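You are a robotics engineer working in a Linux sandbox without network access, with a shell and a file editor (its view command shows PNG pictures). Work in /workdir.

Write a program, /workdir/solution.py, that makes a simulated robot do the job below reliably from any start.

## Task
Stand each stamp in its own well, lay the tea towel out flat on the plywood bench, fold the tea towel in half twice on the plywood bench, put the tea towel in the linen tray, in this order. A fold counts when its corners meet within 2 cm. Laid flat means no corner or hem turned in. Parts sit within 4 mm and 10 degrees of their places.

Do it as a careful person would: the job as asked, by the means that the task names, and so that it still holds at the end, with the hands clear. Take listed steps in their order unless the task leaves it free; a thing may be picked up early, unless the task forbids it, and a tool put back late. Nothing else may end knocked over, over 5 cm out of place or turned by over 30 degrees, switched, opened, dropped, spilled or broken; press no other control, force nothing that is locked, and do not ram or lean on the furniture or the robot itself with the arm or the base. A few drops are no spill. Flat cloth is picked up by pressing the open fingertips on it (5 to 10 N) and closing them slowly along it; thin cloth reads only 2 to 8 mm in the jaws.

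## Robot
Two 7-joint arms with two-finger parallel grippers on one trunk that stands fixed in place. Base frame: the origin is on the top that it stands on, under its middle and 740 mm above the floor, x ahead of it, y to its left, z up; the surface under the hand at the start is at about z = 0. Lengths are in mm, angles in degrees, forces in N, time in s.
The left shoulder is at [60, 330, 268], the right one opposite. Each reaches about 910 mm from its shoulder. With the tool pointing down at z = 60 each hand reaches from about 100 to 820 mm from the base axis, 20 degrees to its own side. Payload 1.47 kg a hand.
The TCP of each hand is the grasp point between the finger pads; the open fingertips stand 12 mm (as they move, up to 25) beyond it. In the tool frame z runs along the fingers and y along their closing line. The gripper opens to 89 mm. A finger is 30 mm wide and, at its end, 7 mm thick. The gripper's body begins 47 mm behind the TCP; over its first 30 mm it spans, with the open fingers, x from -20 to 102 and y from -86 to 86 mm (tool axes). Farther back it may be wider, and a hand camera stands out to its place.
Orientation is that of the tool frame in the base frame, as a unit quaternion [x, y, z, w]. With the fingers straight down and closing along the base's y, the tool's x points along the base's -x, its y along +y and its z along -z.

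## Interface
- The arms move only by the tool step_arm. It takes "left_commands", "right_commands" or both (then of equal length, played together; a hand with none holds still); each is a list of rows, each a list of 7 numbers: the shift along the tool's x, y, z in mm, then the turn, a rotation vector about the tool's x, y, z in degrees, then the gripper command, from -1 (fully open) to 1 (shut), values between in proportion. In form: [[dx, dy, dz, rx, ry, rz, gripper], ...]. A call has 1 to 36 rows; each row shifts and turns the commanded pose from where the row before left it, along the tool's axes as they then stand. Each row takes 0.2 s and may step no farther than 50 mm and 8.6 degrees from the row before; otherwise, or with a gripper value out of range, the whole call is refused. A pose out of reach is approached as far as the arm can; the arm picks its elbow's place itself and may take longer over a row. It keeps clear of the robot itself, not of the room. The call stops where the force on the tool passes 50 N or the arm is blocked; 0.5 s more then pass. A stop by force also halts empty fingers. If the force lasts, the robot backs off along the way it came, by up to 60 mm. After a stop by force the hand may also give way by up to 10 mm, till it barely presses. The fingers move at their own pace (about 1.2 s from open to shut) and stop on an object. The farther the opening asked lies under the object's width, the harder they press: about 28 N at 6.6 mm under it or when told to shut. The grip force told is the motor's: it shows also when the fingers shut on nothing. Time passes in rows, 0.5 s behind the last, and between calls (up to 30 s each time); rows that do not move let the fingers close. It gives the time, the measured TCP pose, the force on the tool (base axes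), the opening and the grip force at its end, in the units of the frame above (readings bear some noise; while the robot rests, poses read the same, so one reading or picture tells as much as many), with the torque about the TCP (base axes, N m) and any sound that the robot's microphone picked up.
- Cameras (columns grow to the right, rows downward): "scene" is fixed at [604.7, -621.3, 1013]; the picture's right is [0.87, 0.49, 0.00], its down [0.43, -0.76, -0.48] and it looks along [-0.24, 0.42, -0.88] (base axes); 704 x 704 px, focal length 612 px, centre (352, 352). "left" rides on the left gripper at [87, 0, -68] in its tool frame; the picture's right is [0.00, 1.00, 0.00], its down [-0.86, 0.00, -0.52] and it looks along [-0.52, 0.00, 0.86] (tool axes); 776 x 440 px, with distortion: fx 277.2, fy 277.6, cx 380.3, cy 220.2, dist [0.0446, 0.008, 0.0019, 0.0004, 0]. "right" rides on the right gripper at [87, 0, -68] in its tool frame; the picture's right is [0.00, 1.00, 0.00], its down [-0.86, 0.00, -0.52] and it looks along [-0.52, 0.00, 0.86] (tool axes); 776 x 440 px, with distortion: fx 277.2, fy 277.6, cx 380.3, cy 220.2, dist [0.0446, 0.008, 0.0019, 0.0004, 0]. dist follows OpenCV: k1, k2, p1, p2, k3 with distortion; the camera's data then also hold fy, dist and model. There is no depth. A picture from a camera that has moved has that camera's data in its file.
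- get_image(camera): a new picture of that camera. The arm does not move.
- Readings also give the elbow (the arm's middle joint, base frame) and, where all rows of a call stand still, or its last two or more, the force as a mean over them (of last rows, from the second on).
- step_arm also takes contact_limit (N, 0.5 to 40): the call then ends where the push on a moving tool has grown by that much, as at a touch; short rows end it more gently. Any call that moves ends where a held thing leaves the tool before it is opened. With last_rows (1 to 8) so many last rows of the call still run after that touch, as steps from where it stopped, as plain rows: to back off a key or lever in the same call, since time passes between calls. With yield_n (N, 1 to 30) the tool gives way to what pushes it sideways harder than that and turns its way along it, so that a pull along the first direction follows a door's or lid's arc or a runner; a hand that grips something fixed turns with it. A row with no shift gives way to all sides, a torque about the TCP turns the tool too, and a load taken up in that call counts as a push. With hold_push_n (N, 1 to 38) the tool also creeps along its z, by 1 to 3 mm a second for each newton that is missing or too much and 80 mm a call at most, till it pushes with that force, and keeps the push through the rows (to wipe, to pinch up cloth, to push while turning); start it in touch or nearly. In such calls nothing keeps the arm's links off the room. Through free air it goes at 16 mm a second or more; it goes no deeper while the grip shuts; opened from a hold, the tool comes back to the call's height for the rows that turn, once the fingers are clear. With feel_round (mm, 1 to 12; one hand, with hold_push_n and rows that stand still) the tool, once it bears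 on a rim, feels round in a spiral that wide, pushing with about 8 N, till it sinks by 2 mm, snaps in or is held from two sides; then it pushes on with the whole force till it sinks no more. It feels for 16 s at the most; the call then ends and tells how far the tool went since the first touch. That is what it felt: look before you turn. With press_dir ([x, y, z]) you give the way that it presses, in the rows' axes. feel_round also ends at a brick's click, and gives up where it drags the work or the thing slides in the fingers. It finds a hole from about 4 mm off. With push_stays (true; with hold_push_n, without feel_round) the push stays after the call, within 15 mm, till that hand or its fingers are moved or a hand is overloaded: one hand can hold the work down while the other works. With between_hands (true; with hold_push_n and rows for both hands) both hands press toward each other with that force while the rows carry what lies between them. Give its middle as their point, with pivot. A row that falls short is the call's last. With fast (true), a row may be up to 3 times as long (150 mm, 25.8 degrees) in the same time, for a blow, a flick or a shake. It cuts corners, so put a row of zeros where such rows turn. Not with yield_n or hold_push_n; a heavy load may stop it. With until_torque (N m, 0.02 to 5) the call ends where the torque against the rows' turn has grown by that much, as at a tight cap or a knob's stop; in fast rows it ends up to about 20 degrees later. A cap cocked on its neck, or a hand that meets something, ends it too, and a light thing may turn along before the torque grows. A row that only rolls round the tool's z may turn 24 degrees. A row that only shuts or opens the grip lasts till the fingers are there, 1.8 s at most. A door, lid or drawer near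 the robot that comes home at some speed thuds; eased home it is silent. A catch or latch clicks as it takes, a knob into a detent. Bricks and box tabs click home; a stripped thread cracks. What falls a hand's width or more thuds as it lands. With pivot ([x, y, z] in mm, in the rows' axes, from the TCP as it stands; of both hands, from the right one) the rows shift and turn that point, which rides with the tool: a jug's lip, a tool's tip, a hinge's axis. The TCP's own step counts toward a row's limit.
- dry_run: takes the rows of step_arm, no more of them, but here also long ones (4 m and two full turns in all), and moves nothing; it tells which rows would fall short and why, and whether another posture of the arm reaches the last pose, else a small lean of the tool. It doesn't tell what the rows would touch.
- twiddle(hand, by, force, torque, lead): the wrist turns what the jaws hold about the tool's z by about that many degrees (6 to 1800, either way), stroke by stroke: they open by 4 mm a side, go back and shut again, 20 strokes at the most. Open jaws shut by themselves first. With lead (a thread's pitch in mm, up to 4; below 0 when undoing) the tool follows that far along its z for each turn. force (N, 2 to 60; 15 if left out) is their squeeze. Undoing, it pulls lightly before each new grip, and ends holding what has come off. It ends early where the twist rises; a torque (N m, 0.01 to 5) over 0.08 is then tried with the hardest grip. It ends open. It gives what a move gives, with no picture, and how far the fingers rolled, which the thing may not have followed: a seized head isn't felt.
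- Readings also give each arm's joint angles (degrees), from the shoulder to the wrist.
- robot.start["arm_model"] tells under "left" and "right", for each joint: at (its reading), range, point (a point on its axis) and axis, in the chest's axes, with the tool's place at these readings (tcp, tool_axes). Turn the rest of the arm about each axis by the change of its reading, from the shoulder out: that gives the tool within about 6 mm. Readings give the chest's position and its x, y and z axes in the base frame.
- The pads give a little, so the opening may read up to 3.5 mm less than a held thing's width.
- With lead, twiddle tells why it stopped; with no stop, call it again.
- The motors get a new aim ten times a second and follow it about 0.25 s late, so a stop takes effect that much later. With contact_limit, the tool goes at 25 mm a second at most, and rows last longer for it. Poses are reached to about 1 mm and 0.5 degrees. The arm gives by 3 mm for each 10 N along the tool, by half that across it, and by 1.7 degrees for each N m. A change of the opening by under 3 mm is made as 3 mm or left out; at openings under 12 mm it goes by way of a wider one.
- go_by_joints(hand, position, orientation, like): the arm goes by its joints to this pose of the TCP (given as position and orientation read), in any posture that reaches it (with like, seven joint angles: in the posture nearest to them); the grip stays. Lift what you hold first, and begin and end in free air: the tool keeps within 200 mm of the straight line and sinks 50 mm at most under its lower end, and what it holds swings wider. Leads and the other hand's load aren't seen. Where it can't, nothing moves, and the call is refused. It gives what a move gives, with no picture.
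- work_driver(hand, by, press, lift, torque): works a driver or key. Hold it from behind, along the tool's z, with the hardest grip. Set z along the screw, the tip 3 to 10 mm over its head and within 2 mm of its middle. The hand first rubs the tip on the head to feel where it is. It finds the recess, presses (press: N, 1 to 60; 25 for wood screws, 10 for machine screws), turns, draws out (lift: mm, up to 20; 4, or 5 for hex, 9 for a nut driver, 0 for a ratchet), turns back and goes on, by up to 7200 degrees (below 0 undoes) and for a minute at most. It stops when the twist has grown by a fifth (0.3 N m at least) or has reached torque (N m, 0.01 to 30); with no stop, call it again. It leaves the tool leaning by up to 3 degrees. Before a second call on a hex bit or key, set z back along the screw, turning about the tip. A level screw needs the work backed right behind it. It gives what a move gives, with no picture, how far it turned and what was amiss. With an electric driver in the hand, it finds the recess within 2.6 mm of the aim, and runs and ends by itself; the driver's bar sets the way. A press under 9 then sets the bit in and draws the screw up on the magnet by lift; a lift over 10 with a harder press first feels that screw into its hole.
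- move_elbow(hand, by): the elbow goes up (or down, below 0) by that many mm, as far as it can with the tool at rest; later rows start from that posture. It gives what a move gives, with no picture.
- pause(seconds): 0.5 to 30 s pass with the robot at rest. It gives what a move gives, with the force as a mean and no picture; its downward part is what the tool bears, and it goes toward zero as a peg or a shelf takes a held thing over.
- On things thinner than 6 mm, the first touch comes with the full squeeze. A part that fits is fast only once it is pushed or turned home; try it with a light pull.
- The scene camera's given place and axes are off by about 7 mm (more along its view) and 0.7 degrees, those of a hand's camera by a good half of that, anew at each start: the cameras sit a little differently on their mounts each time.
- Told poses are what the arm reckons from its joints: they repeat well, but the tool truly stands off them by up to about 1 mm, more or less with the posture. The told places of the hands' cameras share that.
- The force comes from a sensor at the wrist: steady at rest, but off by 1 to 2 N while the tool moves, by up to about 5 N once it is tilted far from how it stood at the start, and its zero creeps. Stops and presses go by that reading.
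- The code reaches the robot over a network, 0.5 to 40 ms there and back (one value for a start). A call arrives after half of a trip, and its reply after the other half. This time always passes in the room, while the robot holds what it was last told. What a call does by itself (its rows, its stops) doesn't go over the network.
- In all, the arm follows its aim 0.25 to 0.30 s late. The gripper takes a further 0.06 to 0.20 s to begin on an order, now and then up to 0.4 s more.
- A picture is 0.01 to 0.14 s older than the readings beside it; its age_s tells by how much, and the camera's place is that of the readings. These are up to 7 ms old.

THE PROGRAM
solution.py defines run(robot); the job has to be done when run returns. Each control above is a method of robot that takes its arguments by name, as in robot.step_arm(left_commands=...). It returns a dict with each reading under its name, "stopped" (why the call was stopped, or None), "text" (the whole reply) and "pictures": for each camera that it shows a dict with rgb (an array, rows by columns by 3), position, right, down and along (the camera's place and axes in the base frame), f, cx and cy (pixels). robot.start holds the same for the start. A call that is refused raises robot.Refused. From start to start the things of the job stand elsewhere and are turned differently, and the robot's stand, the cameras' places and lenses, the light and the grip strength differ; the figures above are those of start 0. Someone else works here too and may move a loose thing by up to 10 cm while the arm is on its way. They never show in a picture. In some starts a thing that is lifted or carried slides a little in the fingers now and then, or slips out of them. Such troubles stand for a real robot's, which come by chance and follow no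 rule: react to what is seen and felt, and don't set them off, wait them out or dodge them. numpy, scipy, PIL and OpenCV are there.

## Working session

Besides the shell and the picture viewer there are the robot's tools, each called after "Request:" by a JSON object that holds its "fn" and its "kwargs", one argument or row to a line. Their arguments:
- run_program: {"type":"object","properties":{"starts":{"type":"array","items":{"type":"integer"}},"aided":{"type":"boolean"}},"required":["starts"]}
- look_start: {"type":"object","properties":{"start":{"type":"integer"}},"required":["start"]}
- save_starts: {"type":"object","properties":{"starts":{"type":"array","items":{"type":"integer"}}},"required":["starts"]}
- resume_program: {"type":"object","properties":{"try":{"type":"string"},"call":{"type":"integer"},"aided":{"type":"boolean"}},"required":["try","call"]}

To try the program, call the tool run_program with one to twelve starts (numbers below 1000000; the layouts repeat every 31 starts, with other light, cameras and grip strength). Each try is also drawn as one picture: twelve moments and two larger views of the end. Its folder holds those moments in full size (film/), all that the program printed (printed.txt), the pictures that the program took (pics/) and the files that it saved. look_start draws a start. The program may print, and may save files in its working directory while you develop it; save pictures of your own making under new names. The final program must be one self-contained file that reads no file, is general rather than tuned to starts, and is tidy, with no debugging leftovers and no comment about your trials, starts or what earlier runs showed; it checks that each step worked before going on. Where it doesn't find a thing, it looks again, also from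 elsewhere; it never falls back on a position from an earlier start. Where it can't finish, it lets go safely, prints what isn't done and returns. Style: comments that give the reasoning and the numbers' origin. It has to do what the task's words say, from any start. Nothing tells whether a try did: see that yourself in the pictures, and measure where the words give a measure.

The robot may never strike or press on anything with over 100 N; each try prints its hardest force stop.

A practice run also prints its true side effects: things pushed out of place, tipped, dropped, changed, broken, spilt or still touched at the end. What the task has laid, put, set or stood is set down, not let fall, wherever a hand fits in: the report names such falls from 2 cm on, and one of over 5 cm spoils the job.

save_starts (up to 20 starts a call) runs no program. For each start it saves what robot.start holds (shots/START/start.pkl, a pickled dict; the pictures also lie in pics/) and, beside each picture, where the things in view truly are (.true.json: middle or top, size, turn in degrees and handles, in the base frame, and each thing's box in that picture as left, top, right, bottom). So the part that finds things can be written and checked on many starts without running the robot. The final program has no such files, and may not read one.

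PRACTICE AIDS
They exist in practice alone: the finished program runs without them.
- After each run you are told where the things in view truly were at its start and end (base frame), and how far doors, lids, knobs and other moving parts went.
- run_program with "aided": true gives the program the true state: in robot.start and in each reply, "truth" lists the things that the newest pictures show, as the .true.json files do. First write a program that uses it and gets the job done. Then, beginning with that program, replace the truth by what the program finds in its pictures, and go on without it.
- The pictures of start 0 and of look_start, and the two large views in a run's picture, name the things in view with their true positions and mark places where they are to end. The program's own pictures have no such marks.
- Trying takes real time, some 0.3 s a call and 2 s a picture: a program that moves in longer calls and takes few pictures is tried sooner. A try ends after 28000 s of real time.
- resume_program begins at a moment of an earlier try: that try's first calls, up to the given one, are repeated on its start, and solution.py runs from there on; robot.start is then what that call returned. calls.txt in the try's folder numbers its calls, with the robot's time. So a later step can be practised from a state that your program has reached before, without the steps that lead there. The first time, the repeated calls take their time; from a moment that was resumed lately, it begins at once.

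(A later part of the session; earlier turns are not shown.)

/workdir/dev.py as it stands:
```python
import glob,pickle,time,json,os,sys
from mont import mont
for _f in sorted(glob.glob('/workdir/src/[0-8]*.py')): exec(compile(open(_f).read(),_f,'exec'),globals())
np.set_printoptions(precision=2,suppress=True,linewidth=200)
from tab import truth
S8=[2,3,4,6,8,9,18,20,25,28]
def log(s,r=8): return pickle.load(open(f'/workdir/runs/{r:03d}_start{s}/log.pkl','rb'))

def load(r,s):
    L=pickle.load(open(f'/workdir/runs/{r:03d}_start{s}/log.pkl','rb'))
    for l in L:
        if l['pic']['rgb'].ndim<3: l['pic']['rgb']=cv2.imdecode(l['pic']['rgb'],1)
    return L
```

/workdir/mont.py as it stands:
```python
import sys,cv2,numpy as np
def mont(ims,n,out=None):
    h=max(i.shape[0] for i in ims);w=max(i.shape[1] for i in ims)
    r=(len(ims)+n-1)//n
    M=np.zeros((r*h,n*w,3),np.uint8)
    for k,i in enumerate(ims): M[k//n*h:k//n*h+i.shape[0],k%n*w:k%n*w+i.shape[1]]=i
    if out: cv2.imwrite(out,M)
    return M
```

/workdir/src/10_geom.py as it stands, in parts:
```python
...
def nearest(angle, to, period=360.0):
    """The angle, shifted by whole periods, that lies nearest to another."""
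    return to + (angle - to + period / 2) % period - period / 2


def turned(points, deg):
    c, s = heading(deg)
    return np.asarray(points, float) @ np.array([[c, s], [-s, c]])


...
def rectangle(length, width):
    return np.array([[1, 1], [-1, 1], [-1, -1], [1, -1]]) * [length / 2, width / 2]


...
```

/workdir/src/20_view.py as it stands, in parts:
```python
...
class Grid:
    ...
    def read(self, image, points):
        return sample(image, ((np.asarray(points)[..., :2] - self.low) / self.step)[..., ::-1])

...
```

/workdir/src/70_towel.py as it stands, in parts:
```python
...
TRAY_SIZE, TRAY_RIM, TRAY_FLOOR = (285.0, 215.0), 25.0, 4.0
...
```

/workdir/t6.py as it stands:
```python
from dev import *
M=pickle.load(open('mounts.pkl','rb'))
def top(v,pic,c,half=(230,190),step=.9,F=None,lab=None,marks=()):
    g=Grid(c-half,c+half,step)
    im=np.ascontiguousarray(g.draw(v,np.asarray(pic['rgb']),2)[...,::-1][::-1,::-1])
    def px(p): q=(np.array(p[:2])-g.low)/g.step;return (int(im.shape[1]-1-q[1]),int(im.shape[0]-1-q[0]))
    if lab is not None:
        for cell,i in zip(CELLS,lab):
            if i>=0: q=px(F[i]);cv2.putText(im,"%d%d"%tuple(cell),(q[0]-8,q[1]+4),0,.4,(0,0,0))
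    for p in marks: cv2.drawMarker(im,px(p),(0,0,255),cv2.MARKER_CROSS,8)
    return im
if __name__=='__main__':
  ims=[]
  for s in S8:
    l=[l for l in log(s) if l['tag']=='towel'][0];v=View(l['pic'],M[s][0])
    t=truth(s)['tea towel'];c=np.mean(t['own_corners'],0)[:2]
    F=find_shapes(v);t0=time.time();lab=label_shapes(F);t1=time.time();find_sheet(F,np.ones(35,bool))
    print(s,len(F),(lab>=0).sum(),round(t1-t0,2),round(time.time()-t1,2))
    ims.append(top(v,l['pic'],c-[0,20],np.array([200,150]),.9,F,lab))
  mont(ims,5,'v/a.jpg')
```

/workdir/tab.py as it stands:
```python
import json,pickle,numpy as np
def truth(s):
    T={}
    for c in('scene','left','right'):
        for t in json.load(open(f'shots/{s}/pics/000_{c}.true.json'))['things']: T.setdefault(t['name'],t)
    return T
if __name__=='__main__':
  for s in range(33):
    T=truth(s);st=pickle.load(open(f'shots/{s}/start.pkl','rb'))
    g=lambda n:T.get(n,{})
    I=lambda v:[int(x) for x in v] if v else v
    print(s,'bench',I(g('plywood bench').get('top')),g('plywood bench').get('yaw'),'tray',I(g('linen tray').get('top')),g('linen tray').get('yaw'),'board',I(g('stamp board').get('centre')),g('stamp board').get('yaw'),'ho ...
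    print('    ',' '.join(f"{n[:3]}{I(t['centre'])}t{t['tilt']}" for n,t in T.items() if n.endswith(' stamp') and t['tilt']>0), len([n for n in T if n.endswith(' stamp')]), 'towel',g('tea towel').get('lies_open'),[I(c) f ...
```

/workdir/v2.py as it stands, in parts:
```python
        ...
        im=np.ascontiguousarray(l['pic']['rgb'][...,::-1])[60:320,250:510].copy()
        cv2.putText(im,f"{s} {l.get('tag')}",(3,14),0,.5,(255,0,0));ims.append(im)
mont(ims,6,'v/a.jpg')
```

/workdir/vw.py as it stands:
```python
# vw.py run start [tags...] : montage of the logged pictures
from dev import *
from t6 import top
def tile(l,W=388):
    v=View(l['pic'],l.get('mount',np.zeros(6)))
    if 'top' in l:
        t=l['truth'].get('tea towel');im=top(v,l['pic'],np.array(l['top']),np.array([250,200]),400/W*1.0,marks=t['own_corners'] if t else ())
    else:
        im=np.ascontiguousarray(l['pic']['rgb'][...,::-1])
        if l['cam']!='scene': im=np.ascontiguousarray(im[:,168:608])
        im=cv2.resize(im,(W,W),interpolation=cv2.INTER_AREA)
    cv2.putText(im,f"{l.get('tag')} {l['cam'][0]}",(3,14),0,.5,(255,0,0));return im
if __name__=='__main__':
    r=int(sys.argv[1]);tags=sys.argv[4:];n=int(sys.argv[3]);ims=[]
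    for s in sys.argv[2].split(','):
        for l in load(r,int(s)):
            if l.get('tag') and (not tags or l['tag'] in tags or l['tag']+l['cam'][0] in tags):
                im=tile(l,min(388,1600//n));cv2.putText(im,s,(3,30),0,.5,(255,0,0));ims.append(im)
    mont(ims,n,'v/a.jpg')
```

View /workdir/v/a.jpg

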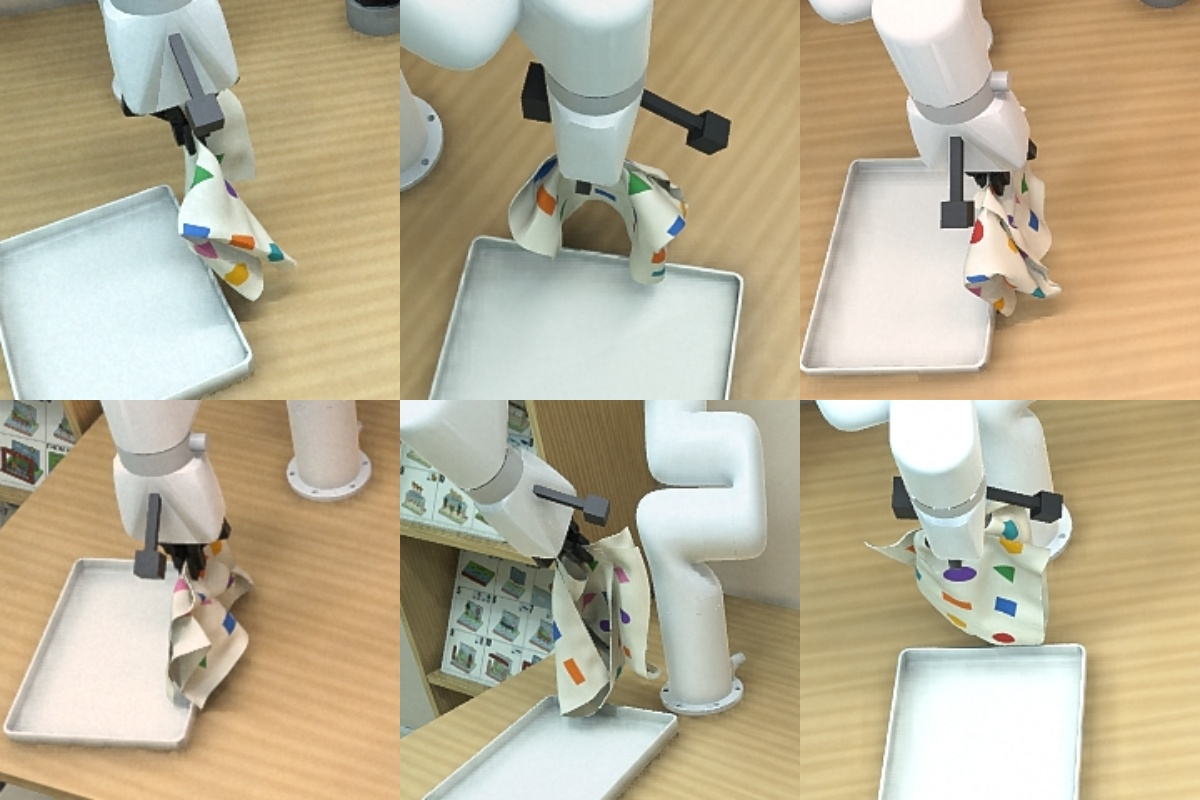

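```bash
cd /workdir; python - <<'E'
import re
for s in [0,1,5,18,22,26,30,16,15,7,17,23]:
    N=open(f'runs/016_start{s}/notes.txt').read()
    for m in re.finditer(r'EXP grip (c\d+|i17)',N):
        rest=N[m.end():];t=re.findall(r'TRUTH (\w+) \(([\d.]+), ([\d.]+), (\[\[.*?\]\])',rest)[:3];laid=re.search(r'EXP laid.*?(\[\[.*)',rest).group(1)
        near=sorted(sorted(eval(t[2][3]))[:2],key=lambda c:-c[1]);far=sorted(sorted(eval(t[2][3]))[2:],key=lambda c:-c[1])
        print(s,m.group(1),laid,t[2][:3],near,far)
E
python vw.py 16 18,7,1,16,22,15 6 S
```

```text
0 i17 [[172, 94, 5], [172, -183, 6]] ('open', '1.0', '18.0') [[154, 114, 18], [140, -195, 16]] [[578, 79, 2], [567, -230, 1]]
1 c45 [[173, 95, 5], [173, -124, 5]] ('open', '1.0', '16.0') [[146, 139, 16], [155, -164, 14]] [[576, 176, 4], [581, -132, 1]]
5 c45 [[173, 71, 5], [172, -151, 5]] ('open', '0.99', '18.0') [[151, 108, 1], [132, -190, 15]] [[587, 50, 4], [555, -258, 1]]
18 c32 [[127, 84, 5], [127, -164, 6]] ('open', '1.0', '17.0') [[102, 116, 17], [88, -193, 15]] [[528, 76, 2], [517, -230, 1]]
22 i17 [[173, 100, 5], [173, -180, 5]] ('open', '1.0', '16.0') [[154, 116, 16], [142, -194, 15]] [[576, 132, 7], [570, -176, 1]]
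22 c45 [[172, 69, 5], [173, -149, 5]] ('open', '1.0', '17.0') [[157, 106, 1], [135, -192, 14]] [[591, 50, 1], [558, -263, 1]]
30 i17 [[172, 47, 5], [172, -229, 5]] ('open', '1.0', '17.0') [[152, 66, 17], [111, -236, 1]] [[576, 42, 1], [539, -265, 1]]
16 c45 [[173, 12, 5], [173, -208, 5]] ('open', '1.0', '16.0') [[149, 56, 16], [134, -250, 1]] [[574, 72, 10], [569, -237, 1]]
15 c45 [[172, -11, 5], [173, -234, 5]] ('open', '0.99', '17.0') [[142, 33, 12], [144, -274, 16]] [[569, 52, 1], [568, -257, 1]]
7 c32 [[173, -23, 5], [173, -273, 6]] ('open', '1.0', '16.0') [[147, 10, 15], [137, -300, 16]] [[574, -23, 1], [564, -333, 1]]
17 i17 [[172, -23, 5], [173, -300, 6]] ('open', '0.99', '21.0') [[165, -5, 7], [157, -308, 21]] [[575, -32, 1], [570, -341, 1]]
17 c45 [[172, -52, 5], [173, -271, 6]] ('open', '0.99', '17.0') [[136, -5, 11], [139, -313, 15]] [[565, 20, 1], [565, -293, 1]]
```

View /workdir/v/a.jpg

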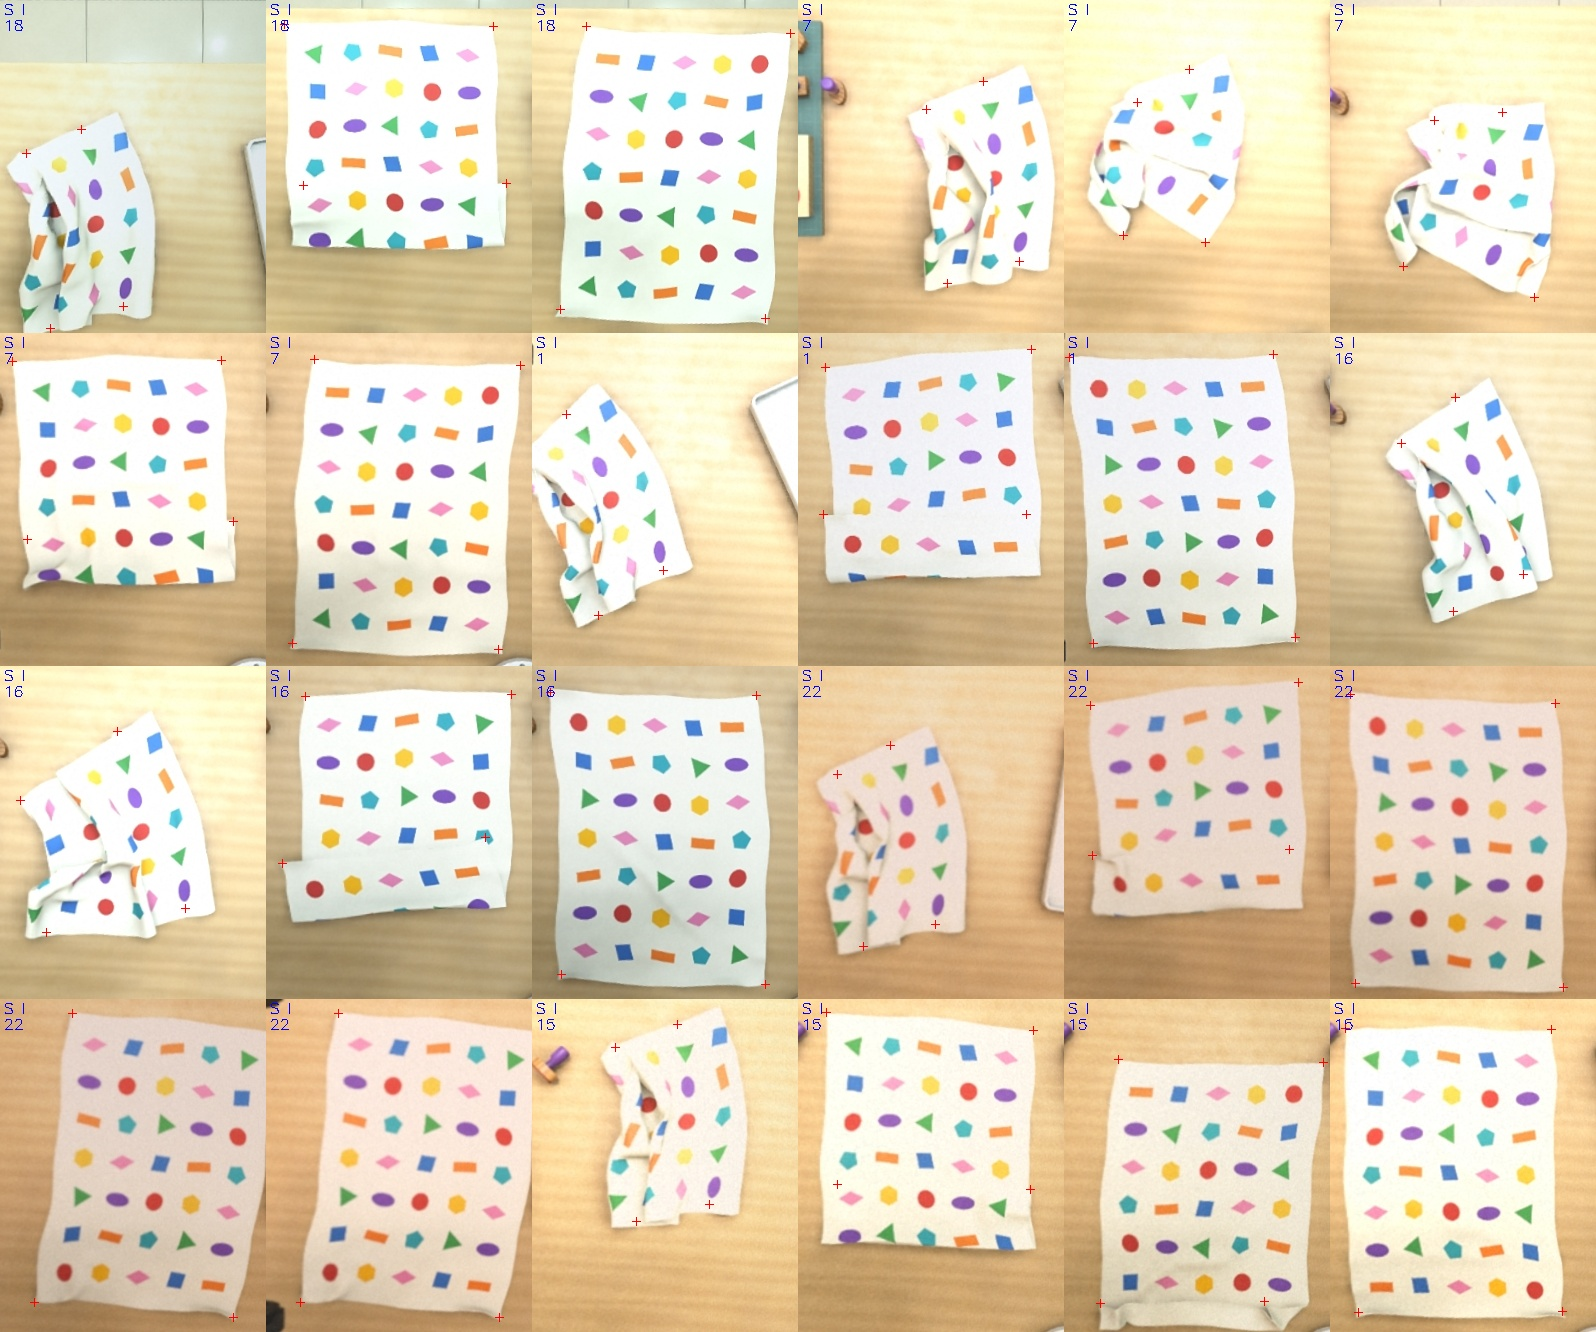

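```bash
cd /workdir; for s in 30 18 22 16 0; do echo "== $s"; awk '/TRUTH F2/{f=1} f' runs/016_start$s/notes.txt | grep -E "TRUTH|EXP (grip|laid|aim)" | cut -c1-170;  done; python - <<'E'
from dev import *
ims=[]
for s in [30,18,22,16]:
    L=load(16,s);i=max(i for i,l in enumerate(L) if l.get('tag')=='F2')
    for l in L[i+1:]:
        if l['cam']=='scene' or l.get('tag')=='T': continue
        im=np.ascontiguousarray(l['pic']['rgb'][...,::-1])[20:400,190:570].copy()
        cv2.putText(im,f"{s} {l.get('tag')}",(3,14),0,.5,(255,0,0));ims.append(cv2.resize(im,(260,260)))
mont(ims,6,'v/a.jpg')
E
```

```text
== 30
  TRUTH F2 (0.27, 28.0, [[272, 76, 4], [294, 77, 3], [284, 73, 9], [325, 83, 10]])
EXP grip Tspine [7.9]
  TRUTH pinched (0.25, 32.0, [[272, 72, 4], [293, 73, 3], [280, 59, 7], [323, 75, 5]])
  TRUTH hang (0.09, 209.0, [[337, -263, 57], [354, -294, 38], [368, -241, 75], [355, -295, 49]])
EXP laid [3.6] [[454, -467, 14]]
  TRUTH laid (0.24, 54.0, [[319, -376, 5], [350, -369, 7], [330, -385, 22], [337, -356, 5]])
  TRUTH open (0.27, 28.0, [[319, -376, 5], [349, -368, 7], [327, -387, 18], [337, -355, 5]])
  TRUTH T (0.27, 28.0, [[319, -376, 5], [349, -368, 7], [327, -387, 18], [337, -355, 5]])
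== 18
  TRUTH F2 (0.28, 32.0, [[541, 116, 11], [532, 126, 14], [549, 81, 1], [539, 79, 1]])
EXP grip Tshort [8.7]
  TRUTH pinched (0.26, 37.0, [[543, 118, 37], [542, 128, 21], [535, 84, 4], [527, 83, 1]])
  TRUTH hang (0.11, 289.0, [[144, -347, 289], [139, -339, 262], [167, -365, 248], [181, -392, 71]])
EXP laid [3.9] [[405, -362, 15]]
  TRUTH laid (0.27, 49.0, [[416, -298, 49], [411, -283, 31], [407, -325, 16], [291, -391, 12]])
  TRUTH open (0.28, 41.0, [[438, -287, 20], [421, -279, 17], [441, -325, 5], [290, -392, 11]])
  TRUTH T (0.28, 41.0, [[438, -287, 20], [421, -279, 17], [441, -325, 5], [290, -392, 11]])
== 22
  TRUTH F2 (0.28, 32.0, [[261, 110, 1], [271, 102, 12], [285, 119, 13], [392, -81, 7]])
EXP grip Tspine [8.4]
  TRUTH pinched (0.24, 51.0, [[262, 96, 1], [272, 87, 12], [288, 96, 14], [386, -69, 15]])
  TRUTH hang (0.09, 239.0, [[324, -232, 51], [351, -227, 56], [358, -220, 52], [461, -260, 206]])
EXP laid [5.6] [[401, -421, 15]]
  TRUTH laid (0.24, 62.0, [[301, -284, 5], [322, -289, 15], [338, -283, 15], [429, -448, 29]])
  TRUTH open (0.25, 78.0, [[300, -290, 5], [320, -294, 15], [336, -288, 14], [436, -440, 78]])
  TRUTH T (0.27, 41.0, [[300, -290, 5], [320, -294, 15], [336, -288, 14], [437, -482, 5]])
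== 16
  TRUTH F2 (0.25, 33.0, [[609, 91, 2], [608, 88, 4], [611, 49, 18], [433, -23, 14]])
EXP grip Tspine [6.3]
  TRUTH pinched (0.22, 41.0, [[607, 87, 2], [606, 83, 5], [608, 47, 24], [441, -16, 41]])
  TRUTH hang (0.1, 191.0, [[526, -343, 26], [514, -326, 26], [516, -313, 13], [376, -343, 191]])
EXP laid [4.8] [[465, -481, 15]]
  TRUTH laid (0.24, 52.0, [[554, -352, 6], [540, -345, 6], [537, -327, 14], [415, -493, 52]])
  TRUTH open (0.27, 37.0, [[554, -352, 6], [540, -345, 6], [537, -327, 14], [421, -521, 28]])
  TRUTH T (0.27, 37.0, [[554, -352, 6], [540, -345, 6], [537, -327, 14], [421, -521, 28]])
== 0
  TRUTH F2 (0.29, 29.0, [[250, 116, 11], [412, -34, 26], [276, 106, 3], [281, 100, 4]])
EXP grip Tspine [3.6]
  TRUTH pinched (0.27, 53.0, [[251, 116, 9], [396, -13, 53], [277, 105, 2], [282, 99, 3]])
  TRUTH hang (0.11, 240.0, [[280, -343, 5], [348, -307, 240], [304, -362, 31], [288, -335, 35]])
EXP laid [2.9] [[404, -481, 15]]
  TRUTH laid (0.25, 64.0, [[248, -369, 26], [409, -476, 64], [273, -377, 5], [290, -363, 5]])
  TRUTH open (0.26, 57.0, [[248, -369, 26], [410, -486, 57], [273, -377, 5], [289, -364, 5]])
  TRUTH T (0.27, 47.0, [[248, -369, 26], [427, -520, 32], [273, -377, 5], [289, -364, 5]])
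```

View /workdir/v/a.jpg

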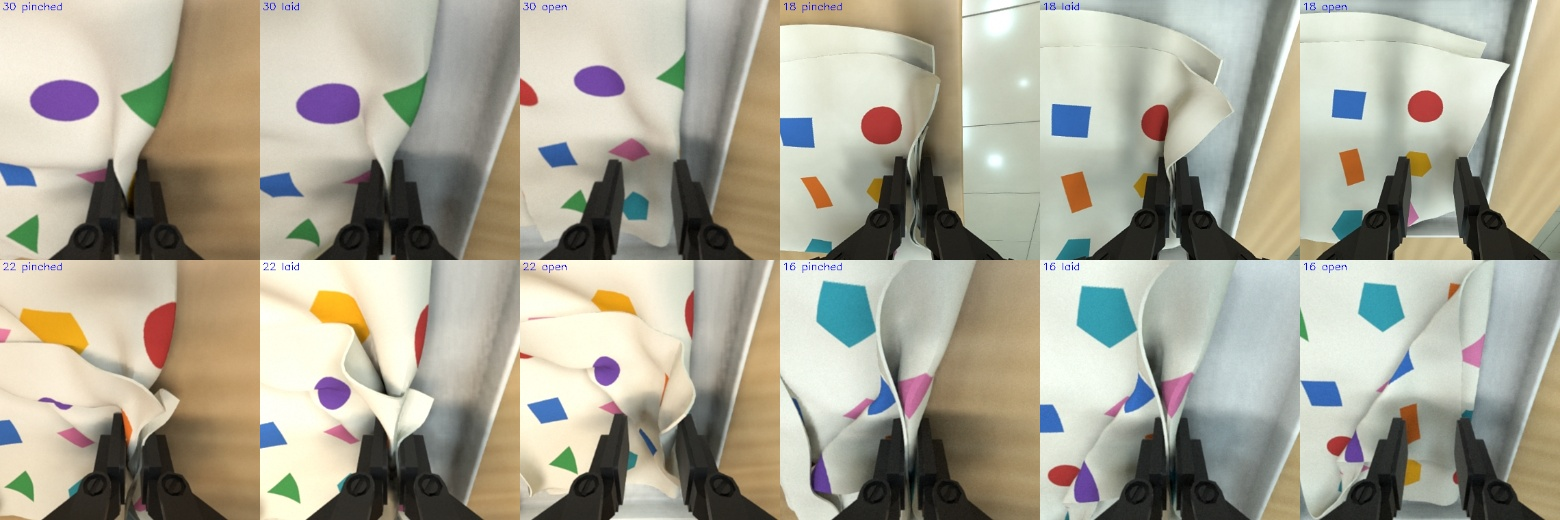

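```bash
cd /workdir; python - <<'E'
from dev import *
for s in range(31):
    T=truth(s);t=T['linen tray'];b=T['stamp board']['centre'];yaw=nearest(t['yaw']-90,0,180);c=np.array(t['top'][:2])
    side=(c+turned(rectangle(*TRAY_SIZE),yaw))[:,1].max()
    print(s,'tray',c,round(yaw),'side',round(side),'board side',b[1]-125,'gap',round(b[1]-125-side),'front',b[0]+199,'towel',T['tea towel']['centre'][:2],'bench',T.get('plywood bench'))
E
grep -n "class Grid" -A32 src/20_view.py; grep -n "class View" -A62 src/20_view.py
```

```text
0 tray [ 386. -426.] 21 side -275 board side 180.0 gap 455 front 605.0 towel [419.0, -66.0] bench {'name': 'plywood bench', 'top': [186.0, -40.0, 0.0], 'size': [1290.0, 830.0], 'yaw': 90.0}
1 tray [ 459. -359.] 25 side -201 board side 230.0 gap 431 front 655.0 towel [384.0, 16.0] bench {'name': 'plywood bench', 'top': [236.0, 10.0, 0.0], 'size': [1290.0, 830.0], 'yaw': 90.0}
2 tray [ 420. -326.] -9 side -198 board side 180.0 gap 378 front 605.0 towel [335.0, -72.0] bench None
3 tray [ 370. -462.] -9 side -334 board side 80.0 gap 414 front 605.0 towel [365.0, -165.0] bench {'name': 'plywood bench', 'top': [186.0, -140.0, 0.0], 'size': [1290.0, 830.0], 'yaw': 90.0}
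4 tray [ 439. -366.] -4 side -249 board side 130.0 gap 379 front 655.0 towel [433.0, -143.0] bench {'name': 'plywood bench', 'top': [236.0, -90.0, 0.0], 'size': [1290.0, 830.0], 'yaw': 90.0}
5 tray [ 386. -414.] -12 side -279 board side 180.0 gap 459 front 605.0 towel [413.0, -81.0] bench None
148:class Grid:
149-    """A map of the bench from above, with cells of `step` mm; rows run along x."""
150-
151-    def __init__(self, low, high, step):
152-        self.low, self.step = np.array(low, float), step
153-        self.xy = np.stack(np.meshgrid(np.arange(low[0], high[0], step),
154-                                       np.arange(low[1], high[1], step), indexing="ij"), -1)
155-
156-    def pixels(self, view, z):
157-        return view.project(at_height(self.xy, z)).astype(np.float32)
158-
159-    def draw(self, view, image, z):
160-        return sample(image, self.pixels(view, z))
161-
162-    def read(self, image, points):
163-        return sample(image, ((np.asarray(points)[..., :2] - self.low) / self.step)[..., ::-1])
164-
165-    def peak(self, image):
166-        return self.xy[np.unravel_index(image.argmax(), image.shape)]
46:class View:
47-    """A picture and its camera. `mount` corrects the told place of the camera:
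48-    a shift (mm) and a turn (degrees), both in the camera's own axes."""
49-
50-    def __init__(self, picture, mount=np.zeros(6)):
51-        self.rgb = cv2.GaussianBlur(np.asarray(picture["rgb"], np.float32), (0, 0), 0.8)
52-        u, _, vt = np.linalg.svd(np.array([picture[k] for k in ("right", "down", "along")], float))
53-        self.told = np.array(picture["position"], float), u @ vt
54-        self.focal = np.array([picture["f"], picture.get("fy", picture["f"])], float)
55-        self.centre = np.array([picture["cx"], picture["cy"]], float)
56-        self.dist = np.array(picture.get("dist", np.zeros(5)), float)
57-        self.hsv = cv2.cvtColor(self.rgb / 255, cv2.COLOR_RGB2HSV)
58-        self.maps = {}
59-        self.covers = []  # outlines (pixels) of things that are known to stand in the way
60-        self.remount(mount)
61-
62-    def remount(self, mount):
63-        position, axes = self.told
64-        self.position = position + mount[:3] @ axes
65-        self.axes = spin(mount[3:]).T @ axes
66-
67-    def project(self, points):
68-        q = (np.asarray(points, float) - self.position) @ self.axes.T
69-        x, y = (q[..., i] / np.maximum(q[..., 2], 1.0) for i in (0, 1))
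70-        k1, k2, p1, p2, k3 = self.dist
71-        r = np.minimum(x * x + y * y, 9.0)
72-        radial = 1 + r * (k1 + r * (k2 + r * k3))
73-        return np.stack([x * radial + 2 * p1 * x * y + p2 * (r + 2 * x * x),
74-                         y * radial + 2 * p2 * x * y + p1 * (r + 2 * y * y)], -1) * self.focal + self.centre
75-
76-    def rays(self, pixels):
77-        """Directions in the base frame in which these pixels look."""
78-        lens = np.array([[self.focal[0], 0, self.centre[0]], [0, self.focal[1], self.centre[1]], [0, 0, 1]])
79-        flat = cv2.undistortPoints(np.reshape(pixels, (-1, 1, 2)).astype(float), lens, self.dist)
80-        return unit(at_height(flat.reshape(np.shape(pixels)), 1.0) @ self.axes)
81-
82-    def scale(self, point):
83-        """Pixels per mm at a point."""
84-        return self.focal[0] / max((point - self.position) @ self.axes[2], 20.0)
85-
86-    def sees(self, points, margin=3):
87-        pixels = self.project(points)
88-        return ((pixels >= margin) & (pixels < np.array(self.rgb.shape[1::-1]) - margin)).all(-1)
89-
90-    def cover(self, points):
91-        pixels = self.project(points)
92-        self.covers.append(pixels[hull_of(pixels)])
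93-
94-    def shows(self, points, margin=3):
95-        """Which points are in the picture with nothing known in front of them."""
96-        shown, pixels = self.sees(points, margin), self.project(points)
97-        for polygon in self.covers:
98-            shown = shown & ~within(pixels, polygon, margin)
99-        return shown
100-
101-    def colour(self, k):
102-        """How surely each pixel has colour k, from 0 to 1."""
103-        if k not in self.maps:
104-            hue, saturation, value = cv2.split(self.hsv)
105-            inside = GAMUT_TABLES[k][np.int32(saturation * 100 + 0.5), np.int32(hue + 0.5) % 360]
106-            self.maps[k] = np.float32(inside * ramp(value, 0.18, 0.28))  # black has no hue to trust
107-        return self.maps[k]
108-Traceback (most recent call last):
  File "<stdin>", line 3, in <module>
KeyError: 'top'
```

```bash
cd /workdir; python - <<'E'
from dev import *
for s in range(31):
    T=truth(s);t=T['linen tray'];b=T['stamp board']['centre'];yaw=nearest(t['yaw']-90*('top' in t),0,180);c=np.array((t.get('top') or t['centre'])[:2])
    side=(c+turned(rectangle(*TRAY_SIZE),yaw))[:,1].max()
    print(s,'tray',c,round(yaw),'side',round(side),'board side',b[1]-125,'gap',round(b[1]-125-side),'front',b[0]+199,'towel',T['tea towel']['centre'][:2], '' if 'top' in t else t['size'])
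E
```

```text
0 tray [ 386. -426.] 21 side -275 board side 180.0 gap 455 front 605.0 towel [419.0, -66.0] 
1 tray [ 459. -359.] 25 side -201 board side 230.0 gap 431 front 655.0 towel [384.0, 16.0] 
2 tray [ 420. -326.] -9 side -198 board side 180.0 gap 378 front 605.0 towel [335.0, -72.0] 
3 tray [ 370. -462.] -9 side -334 board side 80.0 gap 414 front 605.0 towel [365.0, -165.0] 
4 tray [ 439. -366.] -4 side -249 board side 130.0 gap 379 front 655.0 towel [433.0, -143.0] 
5 tray [ 386. -414.] -12 side -279 board side 180.0 gap 459 front 605.0 towel [413.0, -81.0] 
6 tray [ 335. -369.] 84 side -216 board side 130.0 gap 346 front 555.0 towel [262.0, -96.0] [215.0, 285.0, 25.0]
7 tray [ 483. -491.] 5 side -371 board side 80.0 gap 451 front 655.0 towel [373.0, -159.0] 
8 tray [ 418. -377.] -23 side -222 board side 130.0 gap 352 front 655.0 towel [384.0, -147.0] 
9 tray [ 469. -347.] 8 side -221 board side 130.0 gap 351 front 655.0 towel [456.0, -91.0] 
10 tray [ 375. -453.] 23 side -298 board side 80.0 gap 378 front 605.0 towel [387.0, -199.0] 
11 tray [ 411. -422.] 12 side -287 board side 130.0 gap 417 front 655.0 towel [377.0, -127.0] 
12 tray [ 301. -426.] 27 side -266 board side 130.0 gap 396 front 555.0 towel [293.0, -140.0] 
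13 tray [ 428. -390.] 14 side -251 board side 130.0 gap 381 front 655.0 towel [468.0, -107.0] 
14 tray [ 456. -316.] 4 side -199 board side 180.0 gap 379 front 655.0 towel [384.0, -41.0] 
15 tray [ 441. -463.] 16 side -320 board side 130.0 gap 450 front 655.0 towel [460.0, -93.0] 
16 tray [ 458. -445.] 14 side -306 board side 130.0 gap 436 front 655.0 towel [391.0, -99.0] 
17 tray [ 437. -484.] -1 side -374 board side 80.0 gap 454 front 655.0 towel [395.0, -147.0] 
18 tray [ 315. -377.] 11 side -244 board side 230.0 gap 474 front 555.0 towel [305.0, -7.0] 
19 tray [ 395. -401.] 22 side -248 board side 180.0 gap 428 front 605.0 towel [374.0, -94.0] 
20 tray [ 418. -323.] -15 side -182 board side 130.0 gap 312 front 655.0 towel [435.0, -127.0] 
21 tray [ 416. -408.] -12 side -273 board side 130.0 gap 403 front 655.0 towel [372.0, -99.0] 
22 tray [ 410. -373.] -10 side -242 board side 230.0 gap 472 front 655.0 towel [377.0, -24.0] 
23 tray [ 358. -465.] 2 side -353 board side 80.0 gap 433 front 605.0 towel [336.0, -171.0] 
24 tray [ 419. -474.] 31 side -308 board side 130.0 gap 438 front 655.0 towel [446.0, -122.0] 
25 tray [ 397. -365.] -9 side -237 board side 80.0 gap 317 front 605.0 towel [385.0, -206.0] 
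26 tray [ 357. -434.] 7 side -310 board side 180.0 gap 490 front 605.0 towel [377.0, -91.0] 
27 tray [ 445. -329.] -24 side -173 board side 230.0 gap 403 front 655.0 towel [408.0, -16.0] 
28 tray [ 372. -340.] 25 side -182 board side 130.0 gap 312 front 605.0 towel [334.0, -154.0] 
29 tray [ 408. -337.] 23 side -182 board side 180.0 gap 362 front 605.0 towel [334.0, -62.0] 
30 tray [ 447. -416.] 11 side -283 board side 180.0 gap 463 front 655.0 towel [392.0, -80.0] 
```

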